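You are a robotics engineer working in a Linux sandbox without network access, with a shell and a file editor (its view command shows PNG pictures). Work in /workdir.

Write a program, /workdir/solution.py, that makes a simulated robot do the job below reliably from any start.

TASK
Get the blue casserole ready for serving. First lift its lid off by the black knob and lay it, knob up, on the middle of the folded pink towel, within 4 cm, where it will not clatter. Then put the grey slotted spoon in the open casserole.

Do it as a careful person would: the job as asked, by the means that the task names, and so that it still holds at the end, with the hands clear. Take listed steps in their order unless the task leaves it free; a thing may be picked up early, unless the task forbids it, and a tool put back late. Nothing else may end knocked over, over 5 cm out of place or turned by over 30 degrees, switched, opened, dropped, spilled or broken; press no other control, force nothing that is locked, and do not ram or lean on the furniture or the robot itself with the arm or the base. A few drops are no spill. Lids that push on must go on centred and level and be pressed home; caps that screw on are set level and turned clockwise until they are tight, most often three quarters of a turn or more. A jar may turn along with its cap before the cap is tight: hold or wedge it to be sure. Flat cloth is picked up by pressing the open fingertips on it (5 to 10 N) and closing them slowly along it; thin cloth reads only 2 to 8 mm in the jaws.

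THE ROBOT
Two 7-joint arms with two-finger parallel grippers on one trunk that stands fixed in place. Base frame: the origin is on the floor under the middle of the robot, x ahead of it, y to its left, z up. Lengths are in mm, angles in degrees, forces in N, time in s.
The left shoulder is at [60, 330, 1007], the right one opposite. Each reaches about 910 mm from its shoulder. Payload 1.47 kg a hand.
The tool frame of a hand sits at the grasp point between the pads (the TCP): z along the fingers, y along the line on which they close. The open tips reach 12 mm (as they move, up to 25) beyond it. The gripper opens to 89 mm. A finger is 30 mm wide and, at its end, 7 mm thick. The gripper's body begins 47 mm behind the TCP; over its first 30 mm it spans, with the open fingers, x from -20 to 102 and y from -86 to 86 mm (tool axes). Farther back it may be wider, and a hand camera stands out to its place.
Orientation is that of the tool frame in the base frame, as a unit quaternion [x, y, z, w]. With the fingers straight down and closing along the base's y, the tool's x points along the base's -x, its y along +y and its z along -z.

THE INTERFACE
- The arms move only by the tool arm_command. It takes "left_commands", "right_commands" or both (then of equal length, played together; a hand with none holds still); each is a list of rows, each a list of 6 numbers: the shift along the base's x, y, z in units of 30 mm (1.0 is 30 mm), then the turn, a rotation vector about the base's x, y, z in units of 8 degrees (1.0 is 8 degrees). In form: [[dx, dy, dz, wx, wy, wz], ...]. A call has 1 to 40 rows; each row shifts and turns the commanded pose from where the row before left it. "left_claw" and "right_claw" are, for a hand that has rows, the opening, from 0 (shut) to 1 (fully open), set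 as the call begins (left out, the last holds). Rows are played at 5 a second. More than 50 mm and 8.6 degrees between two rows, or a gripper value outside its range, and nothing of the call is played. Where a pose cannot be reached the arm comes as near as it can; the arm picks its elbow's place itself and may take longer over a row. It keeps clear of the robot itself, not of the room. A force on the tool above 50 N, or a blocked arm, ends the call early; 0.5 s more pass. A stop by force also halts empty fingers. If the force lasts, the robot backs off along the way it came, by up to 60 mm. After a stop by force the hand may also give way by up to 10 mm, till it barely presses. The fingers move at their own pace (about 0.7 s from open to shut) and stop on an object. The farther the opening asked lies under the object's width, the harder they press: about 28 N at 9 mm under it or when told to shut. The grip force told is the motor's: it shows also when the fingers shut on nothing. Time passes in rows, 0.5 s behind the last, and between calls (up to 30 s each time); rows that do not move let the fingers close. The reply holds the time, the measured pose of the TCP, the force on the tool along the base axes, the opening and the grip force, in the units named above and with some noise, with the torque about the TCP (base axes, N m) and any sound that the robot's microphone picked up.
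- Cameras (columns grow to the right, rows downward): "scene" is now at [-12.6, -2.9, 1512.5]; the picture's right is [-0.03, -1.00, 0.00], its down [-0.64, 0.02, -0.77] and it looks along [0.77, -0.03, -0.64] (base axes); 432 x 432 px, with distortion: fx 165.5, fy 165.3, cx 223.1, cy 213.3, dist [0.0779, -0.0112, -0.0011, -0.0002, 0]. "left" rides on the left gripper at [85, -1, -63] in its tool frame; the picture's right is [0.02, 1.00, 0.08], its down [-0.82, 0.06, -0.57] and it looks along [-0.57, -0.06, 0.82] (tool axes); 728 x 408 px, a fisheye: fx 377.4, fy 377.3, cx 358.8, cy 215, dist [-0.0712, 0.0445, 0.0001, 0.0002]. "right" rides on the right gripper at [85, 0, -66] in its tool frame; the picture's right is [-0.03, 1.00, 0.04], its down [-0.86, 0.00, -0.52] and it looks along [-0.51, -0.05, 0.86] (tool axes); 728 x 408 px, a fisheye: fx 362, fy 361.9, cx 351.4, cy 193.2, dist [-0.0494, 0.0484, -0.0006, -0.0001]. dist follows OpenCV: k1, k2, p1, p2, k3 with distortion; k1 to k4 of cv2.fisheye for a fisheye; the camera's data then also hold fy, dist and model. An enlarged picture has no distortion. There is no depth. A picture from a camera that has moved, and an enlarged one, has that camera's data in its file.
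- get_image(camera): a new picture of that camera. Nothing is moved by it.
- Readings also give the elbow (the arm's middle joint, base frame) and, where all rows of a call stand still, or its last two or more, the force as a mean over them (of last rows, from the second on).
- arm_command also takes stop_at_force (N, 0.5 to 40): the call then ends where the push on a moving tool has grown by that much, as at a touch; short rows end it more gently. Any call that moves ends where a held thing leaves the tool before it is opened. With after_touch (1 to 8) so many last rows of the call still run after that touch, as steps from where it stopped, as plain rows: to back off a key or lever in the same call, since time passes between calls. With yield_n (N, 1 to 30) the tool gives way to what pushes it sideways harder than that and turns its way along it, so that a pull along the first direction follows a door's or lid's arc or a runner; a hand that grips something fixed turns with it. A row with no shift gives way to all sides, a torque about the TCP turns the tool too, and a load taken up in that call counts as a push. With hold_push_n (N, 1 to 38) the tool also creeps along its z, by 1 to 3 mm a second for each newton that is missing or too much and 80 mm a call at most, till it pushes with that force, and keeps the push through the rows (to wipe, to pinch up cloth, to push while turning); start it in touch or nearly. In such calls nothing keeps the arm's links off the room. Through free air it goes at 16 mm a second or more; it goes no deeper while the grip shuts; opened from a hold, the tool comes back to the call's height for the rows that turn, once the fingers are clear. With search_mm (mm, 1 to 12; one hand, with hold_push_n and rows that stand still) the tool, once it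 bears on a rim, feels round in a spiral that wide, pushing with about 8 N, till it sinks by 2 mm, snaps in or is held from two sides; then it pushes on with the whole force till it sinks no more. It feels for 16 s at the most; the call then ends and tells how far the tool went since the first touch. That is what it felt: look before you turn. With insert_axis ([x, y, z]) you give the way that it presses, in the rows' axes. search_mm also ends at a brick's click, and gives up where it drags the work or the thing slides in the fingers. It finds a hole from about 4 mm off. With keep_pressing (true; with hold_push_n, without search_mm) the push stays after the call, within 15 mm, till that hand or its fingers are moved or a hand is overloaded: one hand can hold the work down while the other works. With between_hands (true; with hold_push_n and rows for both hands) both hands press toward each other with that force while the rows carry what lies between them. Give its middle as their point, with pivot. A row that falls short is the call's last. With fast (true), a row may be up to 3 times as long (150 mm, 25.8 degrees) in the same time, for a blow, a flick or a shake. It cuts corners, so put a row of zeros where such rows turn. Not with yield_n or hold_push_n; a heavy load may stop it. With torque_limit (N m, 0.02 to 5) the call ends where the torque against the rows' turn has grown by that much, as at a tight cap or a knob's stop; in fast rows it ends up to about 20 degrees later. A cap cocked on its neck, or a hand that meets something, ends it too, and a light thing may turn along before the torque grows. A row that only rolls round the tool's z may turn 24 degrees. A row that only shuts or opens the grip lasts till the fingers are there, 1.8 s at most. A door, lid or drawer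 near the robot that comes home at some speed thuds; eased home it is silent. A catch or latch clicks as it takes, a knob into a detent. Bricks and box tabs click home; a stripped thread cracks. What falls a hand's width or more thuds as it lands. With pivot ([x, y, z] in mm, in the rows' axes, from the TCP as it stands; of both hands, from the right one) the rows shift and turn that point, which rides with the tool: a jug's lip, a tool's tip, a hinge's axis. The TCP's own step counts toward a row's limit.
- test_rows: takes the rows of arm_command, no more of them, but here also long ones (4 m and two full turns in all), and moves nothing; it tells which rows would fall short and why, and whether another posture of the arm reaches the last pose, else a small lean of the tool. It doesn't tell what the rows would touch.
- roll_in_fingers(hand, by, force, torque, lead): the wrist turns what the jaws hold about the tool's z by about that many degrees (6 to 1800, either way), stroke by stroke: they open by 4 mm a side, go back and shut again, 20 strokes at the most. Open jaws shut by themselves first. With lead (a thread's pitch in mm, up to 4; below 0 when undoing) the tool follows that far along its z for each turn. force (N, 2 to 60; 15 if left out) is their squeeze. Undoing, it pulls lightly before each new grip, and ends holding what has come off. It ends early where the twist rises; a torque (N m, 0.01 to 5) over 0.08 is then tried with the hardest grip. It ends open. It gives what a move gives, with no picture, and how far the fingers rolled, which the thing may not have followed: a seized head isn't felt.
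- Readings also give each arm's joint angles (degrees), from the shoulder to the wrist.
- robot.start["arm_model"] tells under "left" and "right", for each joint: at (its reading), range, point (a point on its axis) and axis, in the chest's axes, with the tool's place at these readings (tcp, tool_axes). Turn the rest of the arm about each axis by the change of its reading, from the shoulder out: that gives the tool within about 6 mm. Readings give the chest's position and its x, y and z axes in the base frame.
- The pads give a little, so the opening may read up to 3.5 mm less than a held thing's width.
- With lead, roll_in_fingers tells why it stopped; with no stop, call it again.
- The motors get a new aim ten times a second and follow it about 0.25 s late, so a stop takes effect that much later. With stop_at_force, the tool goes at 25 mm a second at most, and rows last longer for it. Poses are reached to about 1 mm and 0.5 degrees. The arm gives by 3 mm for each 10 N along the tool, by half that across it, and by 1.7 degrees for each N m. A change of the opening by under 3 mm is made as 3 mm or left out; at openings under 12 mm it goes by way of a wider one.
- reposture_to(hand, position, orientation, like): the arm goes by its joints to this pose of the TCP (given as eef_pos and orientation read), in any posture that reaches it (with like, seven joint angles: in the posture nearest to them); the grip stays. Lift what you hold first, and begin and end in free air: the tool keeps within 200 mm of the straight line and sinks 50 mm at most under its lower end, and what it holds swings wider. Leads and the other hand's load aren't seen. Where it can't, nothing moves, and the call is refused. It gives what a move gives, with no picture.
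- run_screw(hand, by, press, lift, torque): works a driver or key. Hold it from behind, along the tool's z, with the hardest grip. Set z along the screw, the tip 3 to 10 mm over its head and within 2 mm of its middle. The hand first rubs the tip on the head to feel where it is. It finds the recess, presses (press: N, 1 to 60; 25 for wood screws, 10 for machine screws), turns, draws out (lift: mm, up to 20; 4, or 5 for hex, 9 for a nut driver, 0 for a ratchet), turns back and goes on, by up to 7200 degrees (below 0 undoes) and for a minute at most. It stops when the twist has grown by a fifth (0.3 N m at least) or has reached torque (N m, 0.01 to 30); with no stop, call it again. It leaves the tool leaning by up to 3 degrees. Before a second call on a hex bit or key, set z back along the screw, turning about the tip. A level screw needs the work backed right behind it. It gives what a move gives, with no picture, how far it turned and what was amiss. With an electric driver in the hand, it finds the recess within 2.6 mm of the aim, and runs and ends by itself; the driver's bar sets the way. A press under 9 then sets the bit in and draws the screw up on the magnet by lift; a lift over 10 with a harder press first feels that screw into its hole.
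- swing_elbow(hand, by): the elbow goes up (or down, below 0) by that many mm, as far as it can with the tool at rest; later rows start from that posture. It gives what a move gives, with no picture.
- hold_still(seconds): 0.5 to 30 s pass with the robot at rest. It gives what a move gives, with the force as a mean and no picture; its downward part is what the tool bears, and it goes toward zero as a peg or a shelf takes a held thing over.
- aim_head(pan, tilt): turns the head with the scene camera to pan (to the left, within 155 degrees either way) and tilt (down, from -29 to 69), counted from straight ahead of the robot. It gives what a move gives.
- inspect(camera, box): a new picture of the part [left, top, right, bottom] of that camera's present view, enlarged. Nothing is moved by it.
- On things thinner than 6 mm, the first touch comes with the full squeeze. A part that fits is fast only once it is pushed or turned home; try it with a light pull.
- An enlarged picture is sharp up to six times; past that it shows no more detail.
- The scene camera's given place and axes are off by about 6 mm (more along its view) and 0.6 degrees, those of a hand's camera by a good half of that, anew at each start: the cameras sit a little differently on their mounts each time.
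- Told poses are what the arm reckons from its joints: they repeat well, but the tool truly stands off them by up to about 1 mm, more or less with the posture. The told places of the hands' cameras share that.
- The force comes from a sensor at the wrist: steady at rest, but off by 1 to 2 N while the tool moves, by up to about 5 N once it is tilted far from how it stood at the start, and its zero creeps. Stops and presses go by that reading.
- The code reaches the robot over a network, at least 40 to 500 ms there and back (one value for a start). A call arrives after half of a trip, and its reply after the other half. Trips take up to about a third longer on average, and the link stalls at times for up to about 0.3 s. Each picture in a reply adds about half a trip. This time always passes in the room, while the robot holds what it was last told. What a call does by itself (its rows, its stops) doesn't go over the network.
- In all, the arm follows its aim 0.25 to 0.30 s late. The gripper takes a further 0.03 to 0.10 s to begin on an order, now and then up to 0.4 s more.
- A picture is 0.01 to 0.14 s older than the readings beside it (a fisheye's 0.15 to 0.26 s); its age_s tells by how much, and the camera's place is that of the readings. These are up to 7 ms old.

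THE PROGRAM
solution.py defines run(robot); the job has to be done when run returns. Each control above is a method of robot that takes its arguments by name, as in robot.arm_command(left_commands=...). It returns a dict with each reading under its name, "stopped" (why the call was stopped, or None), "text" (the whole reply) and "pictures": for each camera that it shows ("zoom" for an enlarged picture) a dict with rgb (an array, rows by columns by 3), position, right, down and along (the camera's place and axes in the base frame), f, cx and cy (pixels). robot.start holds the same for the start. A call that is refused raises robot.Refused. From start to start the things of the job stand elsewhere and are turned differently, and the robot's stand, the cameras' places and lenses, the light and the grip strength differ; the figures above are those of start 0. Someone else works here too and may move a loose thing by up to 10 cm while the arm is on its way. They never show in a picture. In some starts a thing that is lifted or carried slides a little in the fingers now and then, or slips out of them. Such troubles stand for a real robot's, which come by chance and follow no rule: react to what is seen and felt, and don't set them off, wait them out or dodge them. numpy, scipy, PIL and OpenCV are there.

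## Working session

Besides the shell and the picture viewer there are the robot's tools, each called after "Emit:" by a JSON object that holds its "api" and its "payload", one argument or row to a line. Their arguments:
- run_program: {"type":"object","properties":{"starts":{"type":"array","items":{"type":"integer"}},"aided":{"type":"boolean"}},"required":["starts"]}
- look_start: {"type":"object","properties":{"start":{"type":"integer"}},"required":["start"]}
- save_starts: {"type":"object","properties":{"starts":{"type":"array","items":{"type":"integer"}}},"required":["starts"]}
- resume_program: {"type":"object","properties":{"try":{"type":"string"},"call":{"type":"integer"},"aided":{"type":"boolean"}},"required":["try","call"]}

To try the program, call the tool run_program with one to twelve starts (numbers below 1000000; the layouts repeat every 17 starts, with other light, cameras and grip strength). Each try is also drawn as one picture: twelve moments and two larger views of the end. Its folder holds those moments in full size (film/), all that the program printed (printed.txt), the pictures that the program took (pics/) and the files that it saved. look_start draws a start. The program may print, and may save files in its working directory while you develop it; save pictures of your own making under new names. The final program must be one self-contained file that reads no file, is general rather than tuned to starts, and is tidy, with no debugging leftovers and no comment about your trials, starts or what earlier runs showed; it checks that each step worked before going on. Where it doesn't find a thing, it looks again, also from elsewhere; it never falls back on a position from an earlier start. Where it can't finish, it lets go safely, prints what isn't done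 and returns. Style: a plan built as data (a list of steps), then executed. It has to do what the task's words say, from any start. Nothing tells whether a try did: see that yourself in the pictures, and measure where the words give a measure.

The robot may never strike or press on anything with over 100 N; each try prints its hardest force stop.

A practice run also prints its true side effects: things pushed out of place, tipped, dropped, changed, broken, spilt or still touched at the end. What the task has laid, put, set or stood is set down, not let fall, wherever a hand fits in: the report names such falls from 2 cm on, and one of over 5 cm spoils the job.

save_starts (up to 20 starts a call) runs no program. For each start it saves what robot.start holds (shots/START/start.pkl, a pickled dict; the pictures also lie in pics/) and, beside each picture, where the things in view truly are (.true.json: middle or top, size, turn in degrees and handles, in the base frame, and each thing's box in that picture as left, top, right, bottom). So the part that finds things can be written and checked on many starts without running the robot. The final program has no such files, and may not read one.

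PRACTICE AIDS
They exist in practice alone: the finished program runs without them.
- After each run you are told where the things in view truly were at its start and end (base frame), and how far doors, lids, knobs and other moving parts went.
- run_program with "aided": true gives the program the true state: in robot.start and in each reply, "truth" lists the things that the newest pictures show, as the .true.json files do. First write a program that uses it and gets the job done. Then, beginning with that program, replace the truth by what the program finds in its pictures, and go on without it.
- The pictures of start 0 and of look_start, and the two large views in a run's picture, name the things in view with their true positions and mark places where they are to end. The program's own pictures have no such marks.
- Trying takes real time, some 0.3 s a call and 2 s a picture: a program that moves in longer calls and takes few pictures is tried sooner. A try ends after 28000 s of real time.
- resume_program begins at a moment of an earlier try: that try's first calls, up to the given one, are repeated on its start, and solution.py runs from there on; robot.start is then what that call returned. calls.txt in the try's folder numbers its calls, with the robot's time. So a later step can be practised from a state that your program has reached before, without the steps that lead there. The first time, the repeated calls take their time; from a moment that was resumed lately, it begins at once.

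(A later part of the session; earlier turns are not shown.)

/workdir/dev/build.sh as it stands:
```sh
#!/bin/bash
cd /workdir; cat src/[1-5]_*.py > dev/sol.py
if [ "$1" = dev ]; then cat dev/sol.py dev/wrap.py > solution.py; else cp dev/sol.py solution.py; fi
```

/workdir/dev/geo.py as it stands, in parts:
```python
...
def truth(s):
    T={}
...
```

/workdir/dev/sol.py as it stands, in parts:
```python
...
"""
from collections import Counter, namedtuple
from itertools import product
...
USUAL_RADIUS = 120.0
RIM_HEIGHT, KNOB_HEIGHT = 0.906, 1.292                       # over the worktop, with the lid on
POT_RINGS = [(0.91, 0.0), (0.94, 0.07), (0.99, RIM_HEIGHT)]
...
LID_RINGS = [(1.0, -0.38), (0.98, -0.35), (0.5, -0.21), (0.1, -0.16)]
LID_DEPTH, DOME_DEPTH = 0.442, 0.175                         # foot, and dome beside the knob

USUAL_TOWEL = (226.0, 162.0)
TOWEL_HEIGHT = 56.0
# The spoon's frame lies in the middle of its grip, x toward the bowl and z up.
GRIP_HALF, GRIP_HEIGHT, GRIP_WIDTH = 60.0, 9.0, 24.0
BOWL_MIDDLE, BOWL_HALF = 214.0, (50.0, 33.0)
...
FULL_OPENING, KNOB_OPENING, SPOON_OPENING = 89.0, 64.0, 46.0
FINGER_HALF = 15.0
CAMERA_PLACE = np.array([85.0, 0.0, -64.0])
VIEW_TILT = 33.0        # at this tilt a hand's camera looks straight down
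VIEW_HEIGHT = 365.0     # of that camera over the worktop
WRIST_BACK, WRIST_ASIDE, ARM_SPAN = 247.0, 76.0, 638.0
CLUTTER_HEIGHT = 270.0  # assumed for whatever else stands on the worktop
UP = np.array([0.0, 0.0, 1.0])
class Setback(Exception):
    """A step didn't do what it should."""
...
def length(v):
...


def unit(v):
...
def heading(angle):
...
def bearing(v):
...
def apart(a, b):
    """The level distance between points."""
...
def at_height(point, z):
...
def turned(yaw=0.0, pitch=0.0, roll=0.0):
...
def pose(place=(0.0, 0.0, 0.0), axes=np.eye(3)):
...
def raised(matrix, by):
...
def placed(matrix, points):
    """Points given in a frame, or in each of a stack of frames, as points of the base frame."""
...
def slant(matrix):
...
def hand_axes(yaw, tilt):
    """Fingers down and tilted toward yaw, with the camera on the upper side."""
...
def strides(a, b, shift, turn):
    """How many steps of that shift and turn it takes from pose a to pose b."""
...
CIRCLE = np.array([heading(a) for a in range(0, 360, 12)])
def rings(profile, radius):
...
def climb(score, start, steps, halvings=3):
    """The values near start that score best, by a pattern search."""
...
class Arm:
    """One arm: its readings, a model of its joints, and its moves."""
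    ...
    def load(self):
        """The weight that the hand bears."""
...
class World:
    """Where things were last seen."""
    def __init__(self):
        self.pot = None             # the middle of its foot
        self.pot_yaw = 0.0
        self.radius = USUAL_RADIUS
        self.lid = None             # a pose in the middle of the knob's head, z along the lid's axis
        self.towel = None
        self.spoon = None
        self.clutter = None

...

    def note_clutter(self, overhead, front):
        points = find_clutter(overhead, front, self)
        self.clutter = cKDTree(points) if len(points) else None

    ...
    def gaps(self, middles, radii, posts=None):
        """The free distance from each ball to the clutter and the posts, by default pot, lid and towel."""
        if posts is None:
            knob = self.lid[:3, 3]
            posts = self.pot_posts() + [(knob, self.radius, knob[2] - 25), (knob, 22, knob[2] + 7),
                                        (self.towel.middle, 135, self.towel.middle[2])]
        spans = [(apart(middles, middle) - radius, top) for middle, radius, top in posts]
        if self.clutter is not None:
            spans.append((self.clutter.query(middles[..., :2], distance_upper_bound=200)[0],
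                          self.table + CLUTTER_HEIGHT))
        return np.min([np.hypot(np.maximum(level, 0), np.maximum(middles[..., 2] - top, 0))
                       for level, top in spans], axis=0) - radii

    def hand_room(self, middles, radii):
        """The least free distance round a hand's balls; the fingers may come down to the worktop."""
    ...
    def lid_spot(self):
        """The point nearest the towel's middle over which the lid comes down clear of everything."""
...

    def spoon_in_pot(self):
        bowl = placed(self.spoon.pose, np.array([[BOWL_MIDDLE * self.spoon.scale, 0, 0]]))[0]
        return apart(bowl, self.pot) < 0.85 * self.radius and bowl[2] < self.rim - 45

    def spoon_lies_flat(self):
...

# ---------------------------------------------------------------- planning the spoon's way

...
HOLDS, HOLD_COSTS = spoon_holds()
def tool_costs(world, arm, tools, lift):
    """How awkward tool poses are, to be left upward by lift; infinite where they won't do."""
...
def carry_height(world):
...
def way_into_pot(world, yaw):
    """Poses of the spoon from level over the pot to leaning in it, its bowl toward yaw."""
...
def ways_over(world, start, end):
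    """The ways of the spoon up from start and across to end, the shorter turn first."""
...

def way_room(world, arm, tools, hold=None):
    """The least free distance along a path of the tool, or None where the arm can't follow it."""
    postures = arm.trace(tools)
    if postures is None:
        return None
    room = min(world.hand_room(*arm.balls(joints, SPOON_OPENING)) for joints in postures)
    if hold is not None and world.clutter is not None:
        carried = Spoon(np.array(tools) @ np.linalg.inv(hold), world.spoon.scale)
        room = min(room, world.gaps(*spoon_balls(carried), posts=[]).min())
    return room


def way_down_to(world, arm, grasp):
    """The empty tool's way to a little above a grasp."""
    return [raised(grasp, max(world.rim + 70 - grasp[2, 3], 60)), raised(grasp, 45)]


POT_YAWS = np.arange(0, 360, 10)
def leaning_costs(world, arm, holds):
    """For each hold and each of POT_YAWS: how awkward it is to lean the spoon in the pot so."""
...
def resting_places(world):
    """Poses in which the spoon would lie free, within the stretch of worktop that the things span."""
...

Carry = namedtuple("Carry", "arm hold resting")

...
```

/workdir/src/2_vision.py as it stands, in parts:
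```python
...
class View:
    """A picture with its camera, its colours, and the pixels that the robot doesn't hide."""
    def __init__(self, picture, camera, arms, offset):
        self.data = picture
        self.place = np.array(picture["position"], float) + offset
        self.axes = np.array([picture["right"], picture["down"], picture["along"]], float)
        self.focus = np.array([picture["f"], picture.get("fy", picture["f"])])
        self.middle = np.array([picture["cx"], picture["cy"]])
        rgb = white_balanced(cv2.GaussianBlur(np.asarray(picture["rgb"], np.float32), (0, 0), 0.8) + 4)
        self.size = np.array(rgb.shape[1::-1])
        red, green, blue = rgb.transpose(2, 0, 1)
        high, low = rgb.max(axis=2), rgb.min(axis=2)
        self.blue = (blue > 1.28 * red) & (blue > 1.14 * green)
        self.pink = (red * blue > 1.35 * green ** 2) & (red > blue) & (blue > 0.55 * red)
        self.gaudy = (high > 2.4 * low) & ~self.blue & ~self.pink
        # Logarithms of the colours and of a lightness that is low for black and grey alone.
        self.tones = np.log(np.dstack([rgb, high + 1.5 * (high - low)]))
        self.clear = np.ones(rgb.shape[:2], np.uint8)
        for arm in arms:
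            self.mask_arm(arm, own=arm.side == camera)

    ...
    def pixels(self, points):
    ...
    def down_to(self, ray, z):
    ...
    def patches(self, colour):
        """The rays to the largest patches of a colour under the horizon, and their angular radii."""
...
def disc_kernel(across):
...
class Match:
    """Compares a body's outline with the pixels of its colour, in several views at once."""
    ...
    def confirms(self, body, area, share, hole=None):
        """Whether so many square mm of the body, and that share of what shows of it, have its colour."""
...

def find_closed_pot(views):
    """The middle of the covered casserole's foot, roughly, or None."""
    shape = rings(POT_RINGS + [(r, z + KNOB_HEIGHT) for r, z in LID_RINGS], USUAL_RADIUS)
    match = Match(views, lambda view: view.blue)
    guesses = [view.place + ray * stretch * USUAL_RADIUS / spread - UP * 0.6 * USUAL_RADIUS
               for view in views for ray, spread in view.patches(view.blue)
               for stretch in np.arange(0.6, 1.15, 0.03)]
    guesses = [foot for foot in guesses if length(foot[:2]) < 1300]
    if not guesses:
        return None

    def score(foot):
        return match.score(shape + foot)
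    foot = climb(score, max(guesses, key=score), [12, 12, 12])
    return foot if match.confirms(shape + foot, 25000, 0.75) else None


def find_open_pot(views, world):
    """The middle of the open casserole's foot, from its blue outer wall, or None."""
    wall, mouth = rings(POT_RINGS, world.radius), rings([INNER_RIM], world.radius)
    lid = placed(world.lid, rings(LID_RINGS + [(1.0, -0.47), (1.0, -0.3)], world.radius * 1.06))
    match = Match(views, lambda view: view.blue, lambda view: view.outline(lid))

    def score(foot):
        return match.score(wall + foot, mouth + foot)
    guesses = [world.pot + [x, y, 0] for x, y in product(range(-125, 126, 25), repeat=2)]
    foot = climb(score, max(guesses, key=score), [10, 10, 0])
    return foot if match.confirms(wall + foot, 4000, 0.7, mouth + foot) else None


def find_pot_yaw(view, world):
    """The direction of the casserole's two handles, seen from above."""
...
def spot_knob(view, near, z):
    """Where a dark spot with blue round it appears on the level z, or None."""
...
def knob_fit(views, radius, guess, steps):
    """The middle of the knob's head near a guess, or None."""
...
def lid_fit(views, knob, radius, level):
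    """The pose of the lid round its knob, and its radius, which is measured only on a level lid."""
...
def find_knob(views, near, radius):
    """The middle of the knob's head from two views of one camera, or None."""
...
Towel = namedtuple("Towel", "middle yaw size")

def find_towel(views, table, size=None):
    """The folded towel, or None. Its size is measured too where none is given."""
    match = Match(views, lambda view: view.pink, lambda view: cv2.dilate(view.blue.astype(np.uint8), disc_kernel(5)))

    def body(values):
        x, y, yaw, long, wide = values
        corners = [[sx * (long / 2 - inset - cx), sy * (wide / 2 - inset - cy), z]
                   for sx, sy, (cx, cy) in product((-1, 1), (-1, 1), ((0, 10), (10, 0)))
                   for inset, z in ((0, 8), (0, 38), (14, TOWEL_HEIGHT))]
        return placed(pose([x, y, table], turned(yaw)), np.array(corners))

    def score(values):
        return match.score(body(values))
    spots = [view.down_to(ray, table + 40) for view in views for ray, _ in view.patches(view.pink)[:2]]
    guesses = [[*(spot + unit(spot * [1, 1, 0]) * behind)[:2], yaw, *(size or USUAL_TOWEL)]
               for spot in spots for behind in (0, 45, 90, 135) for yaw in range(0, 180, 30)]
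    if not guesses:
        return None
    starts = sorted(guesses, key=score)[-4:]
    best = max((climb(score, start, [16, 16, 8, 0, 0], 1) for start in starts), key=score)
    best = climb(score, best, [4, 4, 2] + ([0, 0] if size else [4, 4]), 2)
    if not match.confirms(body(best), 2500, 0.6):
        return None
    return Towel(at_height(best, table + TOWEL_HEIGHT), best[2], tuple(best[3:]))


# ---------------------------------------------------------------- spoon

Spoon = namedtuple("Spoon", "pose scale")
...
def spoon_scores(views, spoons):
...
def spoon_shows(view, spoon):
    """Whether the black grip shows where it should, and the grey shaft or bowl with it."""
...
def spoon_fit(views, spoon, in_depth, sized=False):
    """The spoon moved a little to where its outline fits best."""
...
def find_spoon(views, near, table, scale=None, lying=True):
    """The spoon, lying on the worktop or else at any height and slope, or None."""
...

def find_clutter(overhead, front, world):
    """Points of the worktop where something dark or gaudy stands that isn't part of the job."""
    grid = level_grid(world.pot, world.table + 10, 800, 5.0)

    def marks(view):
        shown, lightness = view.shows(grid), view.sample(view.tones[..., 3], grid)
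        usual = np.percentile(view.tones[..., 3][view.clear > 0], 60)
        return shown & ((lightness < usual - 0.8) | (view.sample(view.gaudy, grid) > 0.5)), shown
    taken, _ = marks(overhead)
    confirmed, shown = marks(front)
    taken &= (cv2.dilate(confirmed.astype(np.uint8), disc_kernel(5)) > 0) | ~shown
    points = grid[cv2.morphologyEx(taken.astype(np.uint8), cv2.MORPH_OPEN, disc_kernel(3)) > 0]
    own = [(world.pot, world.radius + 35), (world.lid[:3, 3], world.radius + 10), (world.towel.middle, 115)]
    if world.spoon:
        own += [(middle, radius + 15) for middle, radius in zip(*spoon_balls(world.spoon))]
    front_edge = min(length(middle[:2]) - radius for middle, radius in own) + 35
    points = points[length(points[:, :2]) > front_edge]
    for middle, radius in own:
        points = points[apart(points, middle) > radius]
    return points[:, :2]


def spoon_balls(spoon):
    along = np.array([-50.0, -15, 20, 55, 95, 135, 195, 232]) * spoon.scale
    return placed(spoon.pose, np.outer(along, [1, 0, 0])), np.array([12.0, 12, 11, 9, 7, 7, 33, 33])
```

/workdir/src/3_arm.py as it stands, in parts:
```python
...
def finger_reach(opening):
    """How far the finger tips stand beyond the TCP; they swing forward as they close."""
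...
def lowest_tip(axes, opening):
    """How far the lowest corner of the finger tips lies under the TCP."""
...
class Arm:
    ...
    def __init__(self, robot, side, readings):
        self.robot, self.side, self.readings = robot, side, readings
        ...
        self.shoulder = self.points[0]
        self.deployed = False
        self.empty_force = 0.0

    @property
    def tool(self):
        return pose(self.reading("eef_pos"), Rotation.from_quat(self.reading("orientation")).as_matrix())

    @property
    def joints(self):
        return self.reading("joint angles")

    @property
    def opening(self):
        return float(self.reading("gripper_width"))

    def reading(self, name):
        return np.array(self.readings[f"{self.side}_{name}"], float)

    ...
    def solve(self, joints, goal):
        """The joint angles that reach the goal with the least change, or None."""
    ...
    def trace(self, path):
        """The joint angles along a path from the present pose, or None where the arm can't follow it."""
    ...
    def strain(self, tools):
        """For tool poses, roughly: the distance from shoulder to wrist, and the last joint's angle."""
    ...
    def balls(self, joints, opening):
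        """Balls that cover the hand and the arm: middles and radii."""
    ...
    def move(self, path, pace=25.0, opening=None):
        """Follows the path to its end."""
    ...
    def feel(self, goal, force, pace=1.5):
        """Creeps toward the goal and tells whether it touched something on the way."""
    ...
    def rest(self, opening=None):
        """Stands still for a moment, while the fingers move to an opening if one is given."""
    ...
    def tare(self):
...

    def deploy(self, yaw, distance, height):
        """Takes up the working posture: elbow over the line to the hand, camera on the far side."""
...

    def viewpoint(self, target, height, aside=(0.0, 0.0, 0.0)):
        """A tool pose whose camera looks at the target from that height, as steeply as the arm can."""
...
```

```bash
cd /workdir && python3 - <<'E'
import re
p='src/2_vision.py'; s=open(p).read()
s=s.replace("self.pink = (red * blue > 1.35 * green ** 2) & (red > blue) & (blue > 0.55 * red)",
 "self.pink = (red * blue > 1.35 * green ** 2) & (red > blue) & (blue > 0.6 * red) & (green > 0.42 * red)")
old=s[s.index("def find_closed_pot"):s.index("def find_open_pot")]
new='''def find_closed_pot(views):
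    """The middle of the covered casserole's foot and its radius, roughly, or None."""
    shape = rings(POT_RINGS + [(r, z + KNOB_HEIGHT) for r, z in LID_RINGS], USUAL_RADIUS)
    match = Match(views, lambda view: view.blue)
    guesses = [view.place + ray * stretch * USUAL_RADIUS / spread - UP * 0.6 * USUAL_RADIUS
               for view in views for ray, spread in view.patches(view.blue)
               for stretch in np.arange(0.6, 1.15, 0.03)]
    guesses = [[*foot, 1.0] for foot in guesses if length(foot[:2]) < 1300]
    if not guesses:
        return None

    def grown(points, values):
        """Growing about the first camera leaves the outline in its picture as it is."""
        return views[0].place + (points + values[:3] - views[0].place) * np.clip(values[3], 0.9, 1.08)

    def score(values):
        return match.score(grown(shape, values))
    best = climb(score, max(guesses, key=score), [12, 12, 12, 0.03])
    if not match.confirms(grown(shape, best), 25000, 0.75):
        return None
    return grown(np.zeros(3), best), USUAL_RADIUS * np.clip(best[3], 0.9, 1.08)


'''
s=s.replace(old,new)
open(p,'w').write(s)
E
cat src/[1-5]_*.py > dev/sol.py; cd dev; cat > t5.py <<'E'
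import sys,os,pickle,time,types
from sol import *
import geo
np.set_printoptions(precision=0,suppress=True)
for s in sorted(int(x) for x in os.listdir('../shots')):
    d=pickle.load(open(f'../shots/{s}/start.pkl','rb')); T=geo.truth(s)
    rob=types.SimpleNamespace(start=d); arms=[Arm(rob,h,d) for h in('left','right')]
    V=[View(d['pictures'][c],c,arms,np.zeros(3)) for c in ('scene','left','right')]
    foot,R=find_closed_pot(V)
    tz=T['casserole']['foot_top_z'][0]
    tw=find_towel(V,foot[2],USUAL_TOWEL)
    print(s,foot-at_height(T['casserole']['centre'],tz),round(R-T['casserole lid']['size'][0]/2,1),tw and (tw.middle[:2]-T['folded hand towel']['centre'][:2]),[int((v.blue*v.clear).sum()) for v in V])
E
python3 t5.py
```

```text
0 [-8.  0.  7.] -3.7 [-11.   2.] [2163, 16617, 12987]
1 [-8.  3. 17.] -7.9 [-9.  6.] [3400, 17849, 12897]
2 [ 6.  4. -6.] -6.3 [2. 4.] [1761, 13558, 7567]
3 [4. 8. 2.] -6.2 [-3.  3.] [3129, 18950, 16734]
4 [2. 1. 1.] -7.5 [ 1. -5.] [2572, 11522, 10017]
5 [-6. -3.  4.] -10.3 [-6. -4.] [3872, 6268, 12458]
6 [-7. -1.  2.] -5.7 [-8.  4.] [1891, 11861, 10864]
7 [ 13.  -6. -13.] -1.6 [ -1. -10.] [3120, 6106, 10064]
8 [ 11.   0. -11.] -3.4 [ 3. -7.] [2704, 10578, 9411]
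9 [-6.  3. 10.] -8.2 [-3.  3.] [2934, 10058, 13420]
10 [ 3.  4. 10.] -3.4 [-5. -1.] [2518, 17321, 16585]
11 [-4.  2.  4.] -6.6 [-6.  1.] [3258, 11338, 5298]
12 [ 12.   0. -10.] -2.2 [ 7. -9.] [2577, 12074, 9368]
13 [ 15.  -1. -14.] -5.7 [  6. -13.] [2431, 9679, 11510]
14 [ 11.   7. -11.] -1.6 [ 6. -8.] [3535, 26551, 14774]
15 [ 27.  -2. -23.] -4.3 [ 15. -11.] [1985, 12436, 10874]
16 [  9.  12. -13.] -3.4 [16. -3.] [2149, 14121, 11164]
17 [3. 2. 0.] -3.7 [-3. -3.] [2792, 15746, 10596]
18 [-1.  3.  4.] -4.8 [-8. -4.] [2347, 17478, 15346]
19 [ 5.  2. -7.] -3.6 [1. 2.] [2682, 13173, 6040]
22 [-8.  2.  5.] -9.0 [-9.  4.] [2750, 3555, 12379]
25 [-12.   2.  16.] -10.6 [-7. -2.] [3401, 10045, 10209]
29 [-11.   1.  10.] -6.5 [-9.  5.] [1523, 13251, 6746]
31 [-8.  1.  8.] -4.3 [-9. -1.] [4230, 21127, 13451]
33 [ 4. -1. -0.] -3.0 [ 5. -3.] [2930, 12655, 10565]
1000 [-6. -8.  5.] -6.6 [-8. -2.] [3253, 19439, 15933]
1001 [-7. -7.  5.] -11.5 [-7. -7.] [3283, 9441, 11546]
1002 [-1. -0.  4.] -2.5 [ 5. -7.] [3532, 13075, 9430]
1003 [2. 0. 3.] -2.3 [-1. -4.] [2774, 14247, 14172]
500004 [-4.  1.  7.] -2.4 [-7.  4.] [3278, 12528, 13482]
500005 [3. 4. 4.] -4.3 [1. 0.] [2918, 16318, 14609]
500006 [-2. -1.  3.] -6.3 [-5.  3.] [1808, 11516, 11638]
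500007 [  9.   4. -15.] -2.1 [ 5. -4.] [2003, 18514, 11081]
```

```bash
cd /workdir && cat > src/5_job.py <<'E'


# ---------------------------------------------------------------- the job

class Job:
    """The robot's looks and actions. A check tells whether a step's aim is met; an action works toward it."""

    def __init__(self, robot):
        self.robot, self.readings = robot, dict(robot.start)
        self.arms = [Arm(robot, side, self.readings) for side in ("left", "right")]
        self.world = World()
        self.scene = robot.start["pictures"]["scene"]
        self.scene_offset = np.zeros(3)     # brings the scene camera into line with those of the hands
        self.sweeps = iter([(25, 0), (-50, 0), (25, -12)])
        self.arm = None                     # the arm at work
        self.hold = None                    # its tool's pose in the frame of what it holds
        self.origin = None                  # its tool's pose where it took that up
        self.resting = None                 # where the spoon is to be laid for a better hold, if at all

    # -------- looking

    def look(self, camera):
        picture = self.robot.get_image(camera=camera)["pictures"][camera]
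        return View(picture, camera, self.arms, self.scene_offset * (camera == "scene"))

    def glance(self, target, half):
        """An enlarged picture from the scene camera, so many mm to each side of the target."""
        whole = View(self.scene, "scene", [], self.scene_offset)
        corners = whole.pixels(target + CIRCLE * half)
        middle, reach = (corners.max(axis=0) + corners.min(axis=0)) / 2, np.ptp(corners, axis=0).max() / 2
        box = np.clip([middle - reach, middle + reach], 0, whole.size).astype(int).ravel().tolist()
        picture = self.robot.inspect(camera="scene", box=box)["pictures"]["zoom"]
        return View(picture, "scene", self.arms, self.scene_offset)

    def look_down(self, target, aside=(0.0, 0.0, 0.0)):
        """Takes the working hand's camera over the target for a picture."""
        self.arm.move([self.arm.viewpoint(target, self.world.table + VIEW_HEIGHT, aside)], opening=FULL_OPENING)
        return self.look(self.arm.side)

    def look_twice(self, target, across):
        """Two pictures from above, a little apart along the direction across."""
        return [self.look_down(target, heading(across) * aside) for aside in (-40, 40)]

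    def lookouts(self, likely):
        """Places to look at for a thing: the likely one, then others all along the worktop."""
        yield likely
        for shift in (0, 30, -30):
            yaw = self.arm.home_yaw + shift * (0.3 if shift * self.arm.shoulder[1] > 0 else 1)
            yield at_height(self.arm.shoulder + heading(yaw) * 620, likely[2])

    def recheck_pot_and_towel(self):
        """Follows the open pot and the towel if someone has moved them, and tells whether they have."""
        world = self.world
        views = [self.glance((world.pot + world.towel.middle) / 2, 400)]
        pot, towel = find_open_pot(views, world), find_towel(views, world.table, world.towel)
        if pot is None or towel is None:
            views += [self.look(arm.side) for arm in self.arms]
            pot, towel = find_open_pot(views, world), find_towel(views, world.table, world.towel)
        if pot is None:
            raise Setback("the open casserole isn't to be seen")
        pot_moved = apart(pot, world.pot) > 15
        towel_moved = towel is not None and apart(towel.middle, world.towel.middle) > 15
        if pot_moved:
            world.pot = pot
        if towel_moved:
            world.towel = towel
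        return pot_moved or towel_moved

    # -------- the arms

    def things_sighted(self):
        views = [self.look(camera) for camera in ("scene", "left", "right")]
        self.scene, found = views[0].data, find_closed_pot(views)
        if found is not None:
            self.world.note_closed_pot(*found)
            self.world.towel = find_towel(views, self.world.table)
        return self.world.towel is not None

    def look_elsewhere(self):
        turn, nod = next(self.sweeps)
        pan, tilt = self.readings["head pan, tilt"]
        self.readings.update(self.robot.aim_head(pan=pan + turn, tilt=tilt + nod))
        for arm in self.arms:
            arm.move([arm.tool @ pose(axes=turned(-turn))])

    def useful_arms(self):
        return [arm for arm in self.arms if abs(bearing(self.world.pot - arm.shoulder)) < 48]

    def arms_deployed(self):
        return all(arm.home_yaw is not None for arm in self.useful_arms())

    def deploy_arms(self):
        world = self.world
        worker = self.nearest_arm(world.pot, world.towel.middle)
        for arm in sorted(self.useful_arms(), key=lambda arm: arm is worker):
            home_yaw = max(bearing(world.pot), 4.0)
            if arm is worker:
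                arm.deploy(bearing(world.pot - arm.shoulder), min(apart(world.pot, arm.shoulder) - 30, 590), world.table)
            else:
                arm.deploy(home_yaw, HOME_DISTANCE[arm.side], world.table)
            arm.home_yaw = home_yaw

    def nearest_arm(self, *places):
        return min(self.useful_arms(), key=lambda arm: max(apart(place, arm.shoulder) for place in places))

    def employ(self, *places):
        """Hands the work to the arm that best reaches these places; the other gets out of its way."""
        arm = self.nearest_arm(*places)
        if self.arm not in (None, arm):
            self.go_home()
        self.arm = arm

    def go_home(self):
        self.arm.move([self.arm.home(self.world.table)])

    def hands_clear(self):
        return strides(self.arm.tool, self.arm.home(self.world.table), 20, 10) < 1

    def withdraw(self, opening):
        """Opens the fingers and takes the hand straight up, clear of everything."""
        self.arm.rest(opening)
        self.hold = None
        self.arm.rise_to(self.world.table + CLEAR_HEIGHT)

    def let_go(self):
        """After a setback: sets down what the hand still holds, where it came from, and withdraws."""
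        arm = self.arm
        if arm is None:
            return
        if self.hold is not None and arm.opening > EMPTY_WIDTH:
            height = arm.tool[2, 3] - self.origin[2, 3]
            if apart(arm.tool[:3, 3], self.origin[:3, 3]) > 15:
                height = max(height, self.world.rim + 90 - self.origin[2, 3], 40)
                arm.rise_to(self.origin[2, 3] + height)
            arm.move([raised(self.origin, height)], CARRY_PACE)
            arm.feel(raised(self.origin, -3), 6, pace=4)
        self.withdraw(min(arm.opening + 25, FULL_OPENING))

    def check_grip(self, width, slack):
        if abs(self.arm.opening - width) > slack:
            raise Setback(f"the fingers stand {self.arm.opening:.0f} mm apart instead of {width:.0f}")

    # -------- the lid

    def locate_lid(self):
        world = self.world
        for near in self.lookouts(world.knob):
            views = self.look_twice(near, bearing(near - self.arm.shoulder) + 90)
            knob = find_knob(views, near, world.radius)
            if knob is None:
                continue
            world.lid, radius = lid_fit(views, knob, world.radius, level=world.covered)
            if world.covered:
                world.note_closed_pot(knob - UP * KNOB_HEIGHT * radius, radius)
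                world.pot_yaw = find_pot_yaw(views[0], world)
            return
        raise Setback("the lid's knob isn't to be seen")

    def locate_towel(self):
        world = self.world
        for near in self.lookouts(world.towel.middle):
            overhead = self.look_down(near)
            towel = find_towel([overhead], world.table, sized=True)
            if towel is None:
                continue
            world.towel, front = towel, self.glance(towel.middle, 400)
            seen = find_towel([front], world.table, towel)
            if seen is not None and apart(seen.middle, towel.middle) < 35:
                self.scene_offset = self.scene_offset + towel.middle - seen.middle
            world.note_clutter(overhead, front)
            return
        raise Setback("the towel isn't to be seen")

    def lid_on_towel(self):
        world = self.world
        self.employ(world.knob, world.towel.middle)
        self.locate_lid()
        if world.covered:
            self.locate_towel()
        else:
            self.recheck_pot_and_towel()
        return world.lid_on_towel()

    def grip_knob(self):
        arm, world = self.arm, self.world
        for _ in range(4):
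            hold = knob_hold(world, arm)
            arm.move([facing(world.lid, arm) @ raised(hold, 45)], opening=KNOB_OPENING)
            view = self.look(arm.side)
            spot = spot_knob(view, world.knob, world.knob[2])
            knob = None if spot is None else knob_fit([view], world.radius, spot, [1, 1, 0])
            if knob is None:
                raise Setback("the knob isn't under the hand")
            shift = knob - world.knob
            world.shift_lid(shift)
            if length(shift) < 9:
                break
        else:
            raise Setback("the knob doesn't stay in its place")
        lid = facing(world.lid, arm)
        arm.move([lid @ raised(hold, 38)])
        arm.tare()
        if arm.feel(lid @ raised(hold, 4), 8, pace=4) and arm.short_of(lid @ hold) > 10:
            raise Setback("the fingers met something above the knob")
        if slant(lid) < 8 and arm.feel(lid @ raised(hold, -16), 4):
            arm.move([raised(arm.tool, 7)])
        else:
            arm.move([lid @ hold])
        self.hold, self.origin = hold, arm.tool
        arm.rest(0.0)
        self.check_grip(KNOB_WIDTH * world.radius, 8)

    def lid_to(self, place):
        """The tool's pose that has the held lid level, its knob at the place."""
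        return facing(pose(place), self.arm) @ self.hold

    def check_lid_held(self):
        self.world.lid = self.arm.tool @ np.linalg.inv(self.hold)
        if self.arm.opening < EMPTY_WIDTH:
            raise Setback("the lid has left the fingers")

    def lift_lid(self):
        arm, world = self.arm, self.world
        world.covered = False
        height = world.rim + LID_DEPTH * world.radius + 24
        up = raised(arm.tool, max(height - world.knob[2], 15) + world.radius * np.sin(np.radians(slant(world.lid))))
        arm.move([up], pace=10)
        self.check_lid_held()
        if arm.load() < 4:
            raise Setback("the hand doesn't bear the lid")
        arm.move([self.lid_to(world.knob)], pace=10)

    def carry_lid(self):
        world = self.world
        self.recheck_pot_and_towel()
        for _ in range(3):
            self.arm.move([self.lid_to(at_height(world.lid_spot(), world.knob[2]))], CARRY_PACE)
            self.check_lid_held()
            if not self.recheck_pot_and_towel():
                return
        raise Setback("the towel doesn't stay in its place")

    def lay_lid(self):
        arm, world = self.arm, self.world
        laid = self.lid_to(world.lid_spot() + UP * LID_DEPTH * world.radius)
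        touched = arm.feel(raised(laid, 15), 6, pace=5) or arm.feel(raised(laid, -20), 5, pace=2)
        self.check_lid_held()
        if not touched or arm.short_of(laid) > 30:
            raise Setback("the lid didn't come down on the towel")
        for _ in range(10):
            if arm.load() < 2:
                break
            arm.move([raised(arm.tool, -2.5)])
        self.check_lid_held()
        self.withdraw(KNOB_OPENING + 6)

    # -------- the spoon

    def sight_spoon(self):
        """Roughly where the spoon lies, from where the cameras are; failing that, the pot's place."""
        world, sightings = self.world, []
        for view in [self.look(arm.side) for arm in self.useful_arms()] + [self.glance(world.pot, 520)]:
            spoon = find_spoon([view], world.pot, world.table, world.radius / SPOON_RADIUS)
            if spoon is not None:
                sightings.append((spoon_scores([view], [spoon])[0], spoon_middle(spoon)))
        return max(sightings, key=lambda sighting: sighting[0])[1] if sightings else world.pot

    def locate_spoon(self):
        world, known = self.world, self.world.spoon
        likely = spoon_middle(known) if known else self.sight_spoon()
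        for arm in sorted(self.useful_arms(), key=lambda arm: apart(likely, arm.shoulder) - 300 * (arm is self.arm and bool(known))):
            self.employ(arm.shoulder)
            for near in self.lookouts(likely):
                views = self.look_twice(near, bearing(near - arm.shoulder) + 90)
                spoon = best_spoon(views, near, world.table, known)
                if spoon is not None:
                    world.spoon = spoon
                    return views
        raise Setback("the spoon isn't to be seen")

    def spoon_in_pot(self):
        world = self.world
        views = self.locate_spoon()
        self.recheck_pot_and_towel()
        if world.spoon_in_pot():
            return True
        world.note_clutter(views[1], self.glance(spoon_middle(world.spoon), 450))
        return False

    def grip_spoon(self):
        arm, world = self.arm, self.world
        carry = plan_carry(world, arm, self.useful_arms())
        if carry is None:
            raise Setback("there is no safe hold on the spoon")
        self.resting = carry.resting
        arm.move(way_down_to(world, world.spoon.pose @ carry.hold), opening=SPOON_OPENING)
        view = self.look(arm.side)
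        spoon = spoon_fit([view], world.spoon, in_depth=False)
        if not spoon_shows(view, spoon):
            raise Setback("the spoon isn't under the hand")
        world.spoon, grasp = spoon, spoon.pose @ carry.hold
        arm.move([raised(grasp, 38)])
        if arm.feel(raised(grasp, 7), 8, pace=4) and arm.short_of(grasp) > 12:
            raise Setback("the fingers met something above the spoon")
        if world.spoon_lies_flat() and arm.feel(raised(grasp, -14), 4):
            world.note_table(arm.tool[2, 3] - lowest_tip(arm.tool[:3, :3], arm.opening))
            arm.move([raised(arm.tool, 2.5)])
        else:
            arm.feel(grasp, 4)
        self.hold, self.origin = carry.hold, arm.tool
        arm.rest(0.0)
        self.check_grip(GRIP_WIDTH * spoon.scale, 7)

    def check_spoon_held(self):
        self.world.spoon = self.world.spoon._replace(pose=self.arm.tool @ np.linalg.inv(self.hold))
        if self.arm.opening < EMPTY_WIDTH:
            raise Setback("the spoon has left the fingers")

    def move_spoon(self, way, pace):
        try:
            self.arm.move([spoon @ self.hold for spoon in way], pace)
        finally:
            self.check_spoon_held()

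    def carry_spoon(self):
        self.check_spoon_held()
        for _ in range(3):
            route = plan_route(self.world, self.arm, self.hold, self.resting)
            if route is None:
                raise Setback("there is no safe way for the spoon")
            self.move_spoon(route.across, CARRY_PACE)
            self.look(self.arm.side)
            if not self.recheck_pot_and_towel():
                self.move_spoon(route.down[:-1], 12)
                self.landing = route.down[-1]
                return
        raise Setback("the casserole doesn't stay in its place")

    def set_spoon_down(self):
        arm = self.arm
        self.look(arm.side)
        laid = self.landing @ self.hold
        touched = arm.feel(raised(laid, -18), 3)
        self.check_spoon_held()
        if not touched:
            raise Setback("the spoon didn't come to rest")
        self.look(arm.side)
        self.withdraw(SPOON_OPENING)


Step = namedtuple("Step", "aim check actions attempts")

LAY_LID = [Job.grip_knob, Job.lift_lid, Job.carry_lid, Job.lay_lid]

PLAN = [
    Step("find the casserole and the towel", Job.things_sighted, [Job.look_elsewhere], 3),
    Step("bring the arms into their working posture", Job.arms_deployed, [Job.deploy_arms], 2),
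    Step("lay the lid on the middle of the towel", Job.lid_on_towel, LAY_LID, 6),
    Step("put the spoon in the casserole", Job.spoon_in_pot, [Job.grip_spoon, Job.carry_spoon, Job.set_spoon_down], 8),
    Step("see that the lid is still on the towel", Job.lid_on_towel, LAY_LID, 3),
    Step("take the hands clear", Job.hands_clear, [Job.go_home], 2),
]


def achieve(step, job):
    """Repeats the step's actions until its check passes, and tells whether it did."""
    troubles = (Setback, job.robot.Refused)
    for attempt in range(step.attempts + 1):
        try:
            if step.check(job):
                return True
            for action in step.actions if attempt < step.attempts else []:
                action(job)
        except troubles as trouble:
            print(f"Setback while trying to {step.aim}: {trouble}")
            try:
                job.let_go()
            except troubles as second:
                print(f"Setback while letting go: {second}")
    return False


def run(robot):
    job = Job(robot)
    for done, step in enumerate(PLAN):
        if not achieve(step, job):
            print("Not done: " + "; ".join(step.aim for step in PLAN[done:]))
            return
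    print("Done: the lid lies on the towel and the spoon is in the casserole.")
E
python3 - <<'E'
def sub(p,a,b):
    s=open(p).read(); assert a in s,(p,a); open(p,'w').write(s.replace(a,b))
def block(p,a,b,new):
    s=open(p).read(); i=s.index(a); j=s.index(b,i) if b else len(s); open(p,'w').write(s[:i]+new+s[j:])
H,V,A,P='src/1_head.py','src/2_vision.py','src/3_arm.py','src/4_plan.py'
sub(H,"from collections import Counter, namedtuple","from collections import namedtuple")
sub(H,"LID_DEPTH, DOME_DEPTH = 0.442, 0.175                         # foot, and dome beside the knob","LID_DEPTH, KNOB_WIDTH = 0.442, 0.333")
sub(H,"GRIP_HALF, GRIP_HEIGHT, GRIP_WIDTH","SPOON_RADIUS = 122.5                                         # of the lid that goes with these sizes\nGRIP_HALF, GRIP_HEIGHT, GRIP_WIDTH")
sub(H,"FINGER_HALF = 15.0\n","EMPTY_WIDTH = 8.0       # shut fingers that read less hold nothing\nFINGER_HALF = 15.0\nCARRY_PACE = 18.0       # mm a row\n")
sub(H,"WRIST_BACK,","HOME_HEIGHT, CLEAR_HEIGHT = 300.0, 220.0\nHOME_DISTANCE = {\"left\": 470.0, \"right\": 540.0}\nWRIST_BACK,")
block(V,"def find_towel","# ---------------------------------------------------------------- spoon",'''def find_towel(views, table, known=None, sized=False):
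    """The folded towel, or None. It has the size of the known one unless it is to be sized anew."""
    match = Match(views, lambda view: view.pink, lambda view: cv2.dilate(view.blue.astype(np.uint8), disc_kernel(5)))
    size = known.size if known else USUAL_TOWEL

    def body(values):
        x, y, yaw, long, wide = values
        corners = [[sx * (long / 2 - inset - cx), sy * (wide / 2 - inset - cy), z]
                   for sx, sy, (cx, cy) in product((-1, 1), (-1, 1), ((0, 10), (10, 0)))
                   for inset, z in ((0, 8), (0, 38), (14, TOWEL_HEIGHT))]
        return placed(pose([x, y, table], turned(yaw)), np.array(corners))

    def score(values):
        return match.score(body(values))
    spots = [view.down_to(ray, table + 40) for view in views for ray, _ in view.patches(view.pink)[:2]]
    guesses = [[*(spot + unit(spot * [1, 1, 0]) * behind)[:2], yaw, *size]
               for spot in spots for behind in (0, 45, 90, 135) for yaw in range(0, 180, 30)]
    starts = sorted(guesses, key=score)[-4:] + ([[*known.middle[:2], known.yaw, *size]] if known else [])
    if not starts:
        return None
    best = max((climb(score, start, [16, 16, 8, 0, 0], 2) for start in starts), key=score)
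    best = climb(score, best, [4, 4, 2, 4 * sized, 4 * sized], 2)
    if not match.confirms(body(best), 2500, 0.6):
        return None
    return Towel(at_height(best, table + TOWEL_HEIGHT), best[2], tuple(best[3:]))


''')
sub(V,"def find_clutter",'''def best_spoon(views, near, table, known):
    """The spoon from two views, or None. It is sought where it was, on the worktop, then at any slope."""
    scale = known and known.scale
    fits = [find_spoon(views, near, table, scale), known and spoon_fit(views, known, in_depth=True)]
    fits = [spoon for spoon in fits if spoon and all(spoon_shows(view, spoon) for view in views)]
    if not fits or spoon_scores(views, fits).max() < 0.6:
        fits += filter(None, [find_spoon(views, near, table, scale, lying=False)])
    return fits[np.argmax(spoon_scores(views, fits))] if fits else None


def find_clutter''')
sub(V,"def spoon_balls",'''def spoon_middle(spoon):
    return placed(spoon.pose, np.array([[80.0, 0, 0]]))[0]


def spoon_balls''')
sub(A,"        self.deployed = False\n","        self.home_yaw = None        # set once it is in its working posture\n")
block(A,"    def deploy","    def viewpoint",'''    def short_of(self, goal):
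        return length(goal[:3, 3] - self.tool[:3, 3])

    def rise_to(self, height):
        """Goes straight up toward that height, as far as it can."""
        for rise in np.arange(height - self.tool[2, 3], 3, -15):
            if self.trace([raised(self.tool, rise)]) is not None:
                self.move([raised(self.tool, rise)], pace=18)
                return

    def outstretched(self, yaw, distance, table):
        return pose(at_height(self.shoulder + heading(yaw) * distance, table + HOME_HEIGHT), hand_axes(yaw, VIEW_TILT))

    def home(self, table):
        return self.outstretched(self.home_yaw, HOME_DISTANCE[self.side], table)

    def deploy(self, yaw, distance, table):
        """Takes up the working posture: elbow over the line to the hand, camera on the far side."""
        goal = self.outstretched(yaw, distance, table)
        joints = self.solve(np.array([yaw * self.hinges[0, 2], -10, 0, 110, 0, 45, 0]), goal)
        self.readings.update(self.robot.reposture_to(
            hand=self.side, position=goal[:3, 3].tolist(),
            orientation=Rotation.from_matrix(goal[:3, :3]).as_quat().tolist(), like=joints.tolist()))
        if self.readings["stopped"]:
            raise Setback(self.readings["stopped"])

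''')
sub(P,"        self.lid = None             #","        self.covered = True         # till the lid is first lifted\n        self.lid = None             #")
sub(P,"    def note_clutter",'''    @property
    def knob(self):
        return self.lid[:3, 3]

    def note_closed_pot(self, foot, radius):
        self.pot, self.radius, self.lid = foot, radius, pose(foot + UP * KNOB_HEIGHT * radius)

    def shift_lid(self, shift):
        self.lid, self.pot = pose(shift) @ self.lid, self.pot + shift * self.covered

    def note_table(self, height):
        self.pot = at_height(self.pot, height)

    def note_clutter''')
sub(P,"            knob = self.lid[:3, 3]\n","            knob = self.knob\n")
sub(P,"    def spoon_in_pot",'''    def lid_on_towel(self):
        over = self.knob[2] - LID_DEPTH * self.radius - self.towel.middle[2]
        return apart(self.knob, self.towel.middle) < 33 and abs(over) < 18 and slant(self.lid) < 12

    def spoon_in_pot''')
sub(P,"# ---------------------------------------------------------------- planning the spoon's way",'''# ---------------------------------------------------------------- planning the hold on the knob

def facing(lid, arm):
    """The lid's frame, turned about its axis so that x points away from the arm's shoulder."""
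    return lid @ pose(axes=turned(bearing((lid[:3, 3] - arm.shoulder) * [1, 1, 0] @ lid[:3, :3])))


def knob_hold(world, arm):
    """The tool's pose in the lid's frame, as upright as lets the arm reach over lid and towel."""
    height = world.rim + LID_DEPTH * world.radius + 45
    ends = np.array([facing(pose(at_height(place, height)), arm) for place in (world.knob, world.towel.middle)]
                    + [raised(facing(world.lid, arm), 45)])
    for tilt in range(20, 56, 3):
        axes, sine, cosine = hand_axes(0, tilt), np.sin(np.radians(tilt)), np.cos(np.radians(tilt))
        pinch = [-3, 0, finger_reach(KNOB_WIDTH * world.radius) - (16 - 12 * sine) / cosine]
        hold = pose(-axes @ pinch, axes)
        if arm.strain(ends @ hold)[0].max() < ARM_SPAN - 18:
            break
    return hold


# ---------------------------------------------------------------- planning the spoon's way''')
sub(P,"def way_down_to(world, arm, grasp):","def way_down_to(world, grasp):")
block(P,"Carry = namedtuple",None,'''Carry = namedtuple("Carry", "hold resting across down")


def way_onto_table(resting):
    return [raised(resting, 20), resting]


def first_sound(world, arm, options, holding):
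    """The first (hold, resting place, way down) that passes on the arm's model, as a Carry."""
    tight = []
    for hold, resting, down in options:
        grasp = world.spoon.pose @ hold
        approach = [] if holding else way_down_to(world, grasp) + [grasp]
        for across in ways_over(world, world.spoon.pose, down[0]):
            room = way_room(world, arm, approach, [spoon @ hold for spoon in across + down], hold)
            if room is not None and room > 8:
                return Carry(hold, resting, across, down)
            if room is not None and room > -12:
                tight.append((room, Carry(hold, resting, across, down)))
    return max(tight, key=lambda option: option[0])[1] if tight else None


def cheapest(costs, count, each):
    """The indices (row, column) of the lowest finite costs, with no more than each from one row."""
    columns = np.argsort(costs, axis=1)[:, :each]
    pairs = [(row, column) for row in range(len(costs)) for column in columns[row] if np.isfinite(costs[row, column])]
    return sorted(pairs, key=lambda pair: costs[pair])[:count]


def plan_carry(world, arm, arms):
    """How the arm is to hold the spoon: for the pot or, failing that, to lay it down handier first."""
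    picking = HOLD_COSTS + tool_costs(world, arm, world.spoon.pose @ HOLDS,
                                      max(carry_height(world) - world.spoon.pose[2, 3], 60))
    direct = picking[:, None] + leaning_costs(world, arm, HOLDS)
    options = [(HOLDS[i], None, way_into_pot(world, POT_YAWS[j])) for i, j in cheapest(direct, 16, 3)]
    carry = first_sound(world, arm, options, holding=False)
    places = resting_places(world) if carry is None else []
    if not len(places):
        return carry
    onward = np.full(len(places), np.inf)
    for other in arms:
        leaning = HOLD_COSTS + leaning_costs(world, other, HOLDS).min(axis=1) + 10 * (other is not arm)
        best = np.argsort(leaning)[:8]
        costs = leaning[best, None] + tool_costs(world, other, places[None] @ HOLDS[best, None], 150)
        onward = np.minimum(onward, costs.min(axis=0))
    best = np.argsort(picking)[:10]
    costs = picking[best, None] + tool_costs(world, arm, places[None] @ HOLDS[best, None], 150) + onward
    options = [(HOLDS[best[i]], places[j], way_onto_table(places[j])) for i, j in cheapest(costs, 40, 12)]
    return first_sound(world, arm, options, holding=False)


def plan_route(world, arm, hold, resting):
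    """The held spoon's way to its resting place or, if it has none, into the pot."""
    if resting is not None:
        downs = [way_onto_table(pose(at_height(resting[:3, 3], world.table + GRIP_HEIGHT), resting[:3, :3]))]
    else:
        downs = [way_into_pot(world, POT_YAWS[j]) for _, j in cheapest(leaning_costs(world, arm, hold[None]), 12, 12)]
    return first_sound(world, arm, [(hold, resting, down) for down in downs], holding=True)
''')
block(P,"def way_room","def way_down_to",'''def way_room(world, arm, empty, laden, hold):
    """The least free distance along the tool's way, first empty and then laden, or None if it is out of reach."""
    postures = arm.trace(empty + laden)
    if postures is None:
        return None
    room = min(world.hand_room(*arm.balls(joints, SPOON_OPENING)) for joints in postures)
    if world.clutter is not None:
        carried = Spoon(np.array(laden) @ np.linalg.inv(hold), world.spoon.scale)
        room = min(room, world.gaps(*spoon_balls(carried), posts=[]).min())
    return room


''')
E
cat > dev/ed.py <<'E'
def sub(p,a,b):
    s=open(p).read(); assert s.count(a)==1,(p,a,s.count(a)); open(p,'w').write(s.replace(a,b))
def block(p,a,b,new):
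    s=open(p).read(); i=s.index(a); j=s.index(b,i) if b else len(s); open(p,'w').write(s[:i]+new+s[j:])
H,V,A,P,J=['/workdir/src/'+x for x in ('1_head.py','2_vision.py','3_arm.py','4_plan.py','5_job.py')]
E
cat > dev/wrap.py <<'E'


# ======== development wrapper
import pickle as _pk, time as _tm, traceback as _tb, builtins as _bi, functools as _ft
_log=open('log.txt','w'); _T={}; _N=[0]; _VIEWS=[]
def L(*a): _bi.print(*a,file=_log,flush=True)
def print(*a): L('##',*a); _bi.print(*a)
def I(v,n=0): return None if v is None else '('+','.join('%.*f'%(n,x) for x in np.ravel(v))+')'
class _Proxy:
    def __init__(s,r): s._r=r; s.start=r.start; s.Refused=r.Refused; s._note(r.start)
    def _note(s,rep):
        for t in rep.get('truth') or []: _T[t['name']]=t
    def __getattr__(s,name):
        f=getattr(s._r,name)
        def call(**kw):
            _N[0]+=1
            rep=f(**kw); s._note(rep)
            if name in('arm_command','reposture_to'):
                h='left' if 'left_commands' in kw or kw.get('hand')=='left' else 'right'
                extra=[x for x in rep['text'].split('\n') if x and not x.startswith(('left_','right_','chest','head','time_s','stop'))]
                L('   ',_N[0],'t%.1f'%rep['time_s'],h[0],'n%d'%len(kw.get(h+'_commands',[])),kw.get('stop_at_force',''),I(rep[h+'_eef_pos'],1),'q',I(rep[h+'_joint angles']),'el',I(rep[h+'_elbow']),'F',I(rep[h+'_contact_force'],1),'T',I(rep[h+'_wrist_torque'],2),'w',rep[h+'_gripper_width'],rep['stopped'] or '',extra or '')
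            else: L('   ',_N[0],name,kw)
            return rep
        return call
def _state(job):
    w=job.world; out=[]
    if w.pot is not None: out+=['pot',I(w.pot),'R%.1f'%w.radius,'y%d'%w.pot_yaw,'knob',I(w.knob),'sl%.0f'%slant(w.lid)]
    if w.towel: out+=['towel',I(w.towel.middle),'y%.0f'%w.towel.yaw,I(w.towel.size)]
    if w.spoon: out+=['spoon',I(w.spoon.pose[:3,3]),I(Rotation.from_matrix(w.spoon.pose[:3,:3]).as_euler('ZYX',degrees=True)),'s%.2f'%w.spoon.scale]
    L('      EST ',*out,'off',I(job.scene_offset))
    if _T:
        g=lambda n,k:_T.get(n,{}).get(k)
        L('      TRUE','pot',I(g('casserole','centre')[:2]),g('casserole','foot_top_z')[0],'R',g('casserole lid','size')[0]/2,'y',g('casserole','yaw'),'knob',I(g('casserole lid','handles')),'sl',g('casserole lid','tilt'),'towel',I(g('folded hand towel','centre')),'y',g('folded hand towel','yaw'),'spoon',I(g('slotted spoon','handles')),g('slotted spoon','yaw'),g('slotted spoon','tilt'),g('slotted spoon','foot_top_z'))
def _wrap(f):
    @_ft.wraps(f)
    def g(job,*a,**k):
        L('>>',f.__name__); t0=_tm.process_time()
        try:
            r=f(job,*a,**k); L('  <',f.__name__,r if isinstance(r,(bool,np.bool_)) else '','cpu %.1f'%(_tm.process_time()-t0)); return r
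        finally: _state(job)
    return g
for _n in('recheck_pot_and_towel','let_go','locate_lid','locate_spoon'):
    if hasattr(Job,_n): setattr(Job,_n,_wrap(getattr(Job,_n)))
PLAN=[s._replace(check=_wrap(s.check),actions=[_wrap(a) for a in s.actions]) for s in PLAN]
def _brief(r):
    if r is None or isinstance(r,(bool,np.bool_,int,float)): return r
    if isinstance(r,Spoon): return 'spoon %s %s s%.2f'%(I(r.pose[:3,3],1),I(Rotation.from_matrix(r.pose[:3,:3]).as_euler('ZYX',degrees=True),1),r.scale)
    if isinstance(r,Towel): return 'towel %s y%.0f %s'%(I(r.middle),r.yaw,I(r.size))
    if isinstance(r,Carry): return 'carry hold %s %s rest %s end %s yaw %.0f'%(I(r.hold[:3,3]),I(Rotation.from_matrix(r.hold[:3,:3]).as_euler('ZYX',degrees=True)),r.resting is not None,I(r.down[-1][:3,3]),bearing(r.down[-1][:3,0]))
    if isinstance(r,np.ndarray): return I(r,1) if r.size<8 else r.shape
    return [_brief(x) for x in r]
def _spy(n):
    f=globals()[n]
    def g(*a,**k):
        t0=_tm.process_time(); r=f(*a,**k); x=''
        if isinstance(r,Spoon): x='score %.2f'%spoon_scores(a[0],[r])[0]
        L('      .',n,_brief(r),x,'cpu %.1f'%(_tm.process_time()-t0)); return r
    globals()[n]=g
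for _n in('find_open_pot','find_towel','find_knob','knob_fit','find_spoon','best_spoon','plan_carry','plan_route','spoon_in_hand'):
    if _n in globals(): _spy(_n)
_vi=View.__init__
def _vinit(s,picture,camera,arms,offset):
    _vi(s,picture,camera,arms,offset)
    if arms:
        w=_JOB[0].world
        _VIEWS.append((_N[0],camera,{k:v for k,v in arms[0].readings.items() if k.startswith(('left_','right_'))},np.array(offset),{k:(tuple(v) if isinstance(v,tuple) else v) for k,v in vars(w).items()},dict(_T),_JOB[0].hold))
View.__init__=_vinit
_JOB=[None]; _ji=Job.__init__
def _jinit(s,r): _JOB[0]=s; _ji(s,r)
Job.__init__=_jinit
_run=run
def run(robot):
    try: _run(_Proxy(robot))
    except Exception: print(_tb.format_exc())
    _pk.dump(({k:v for k,v in robot.start.items() if k!='pictures'},_VIEWS),open('views.pkl','wb'))
E
dev/build.sh dev; python3 -m pyflakes dev/sol.py 2>/dev/null; python3 -c "import sys; sys.path.insert(0,'dev'); import sol"
```

```text
(no output)
```

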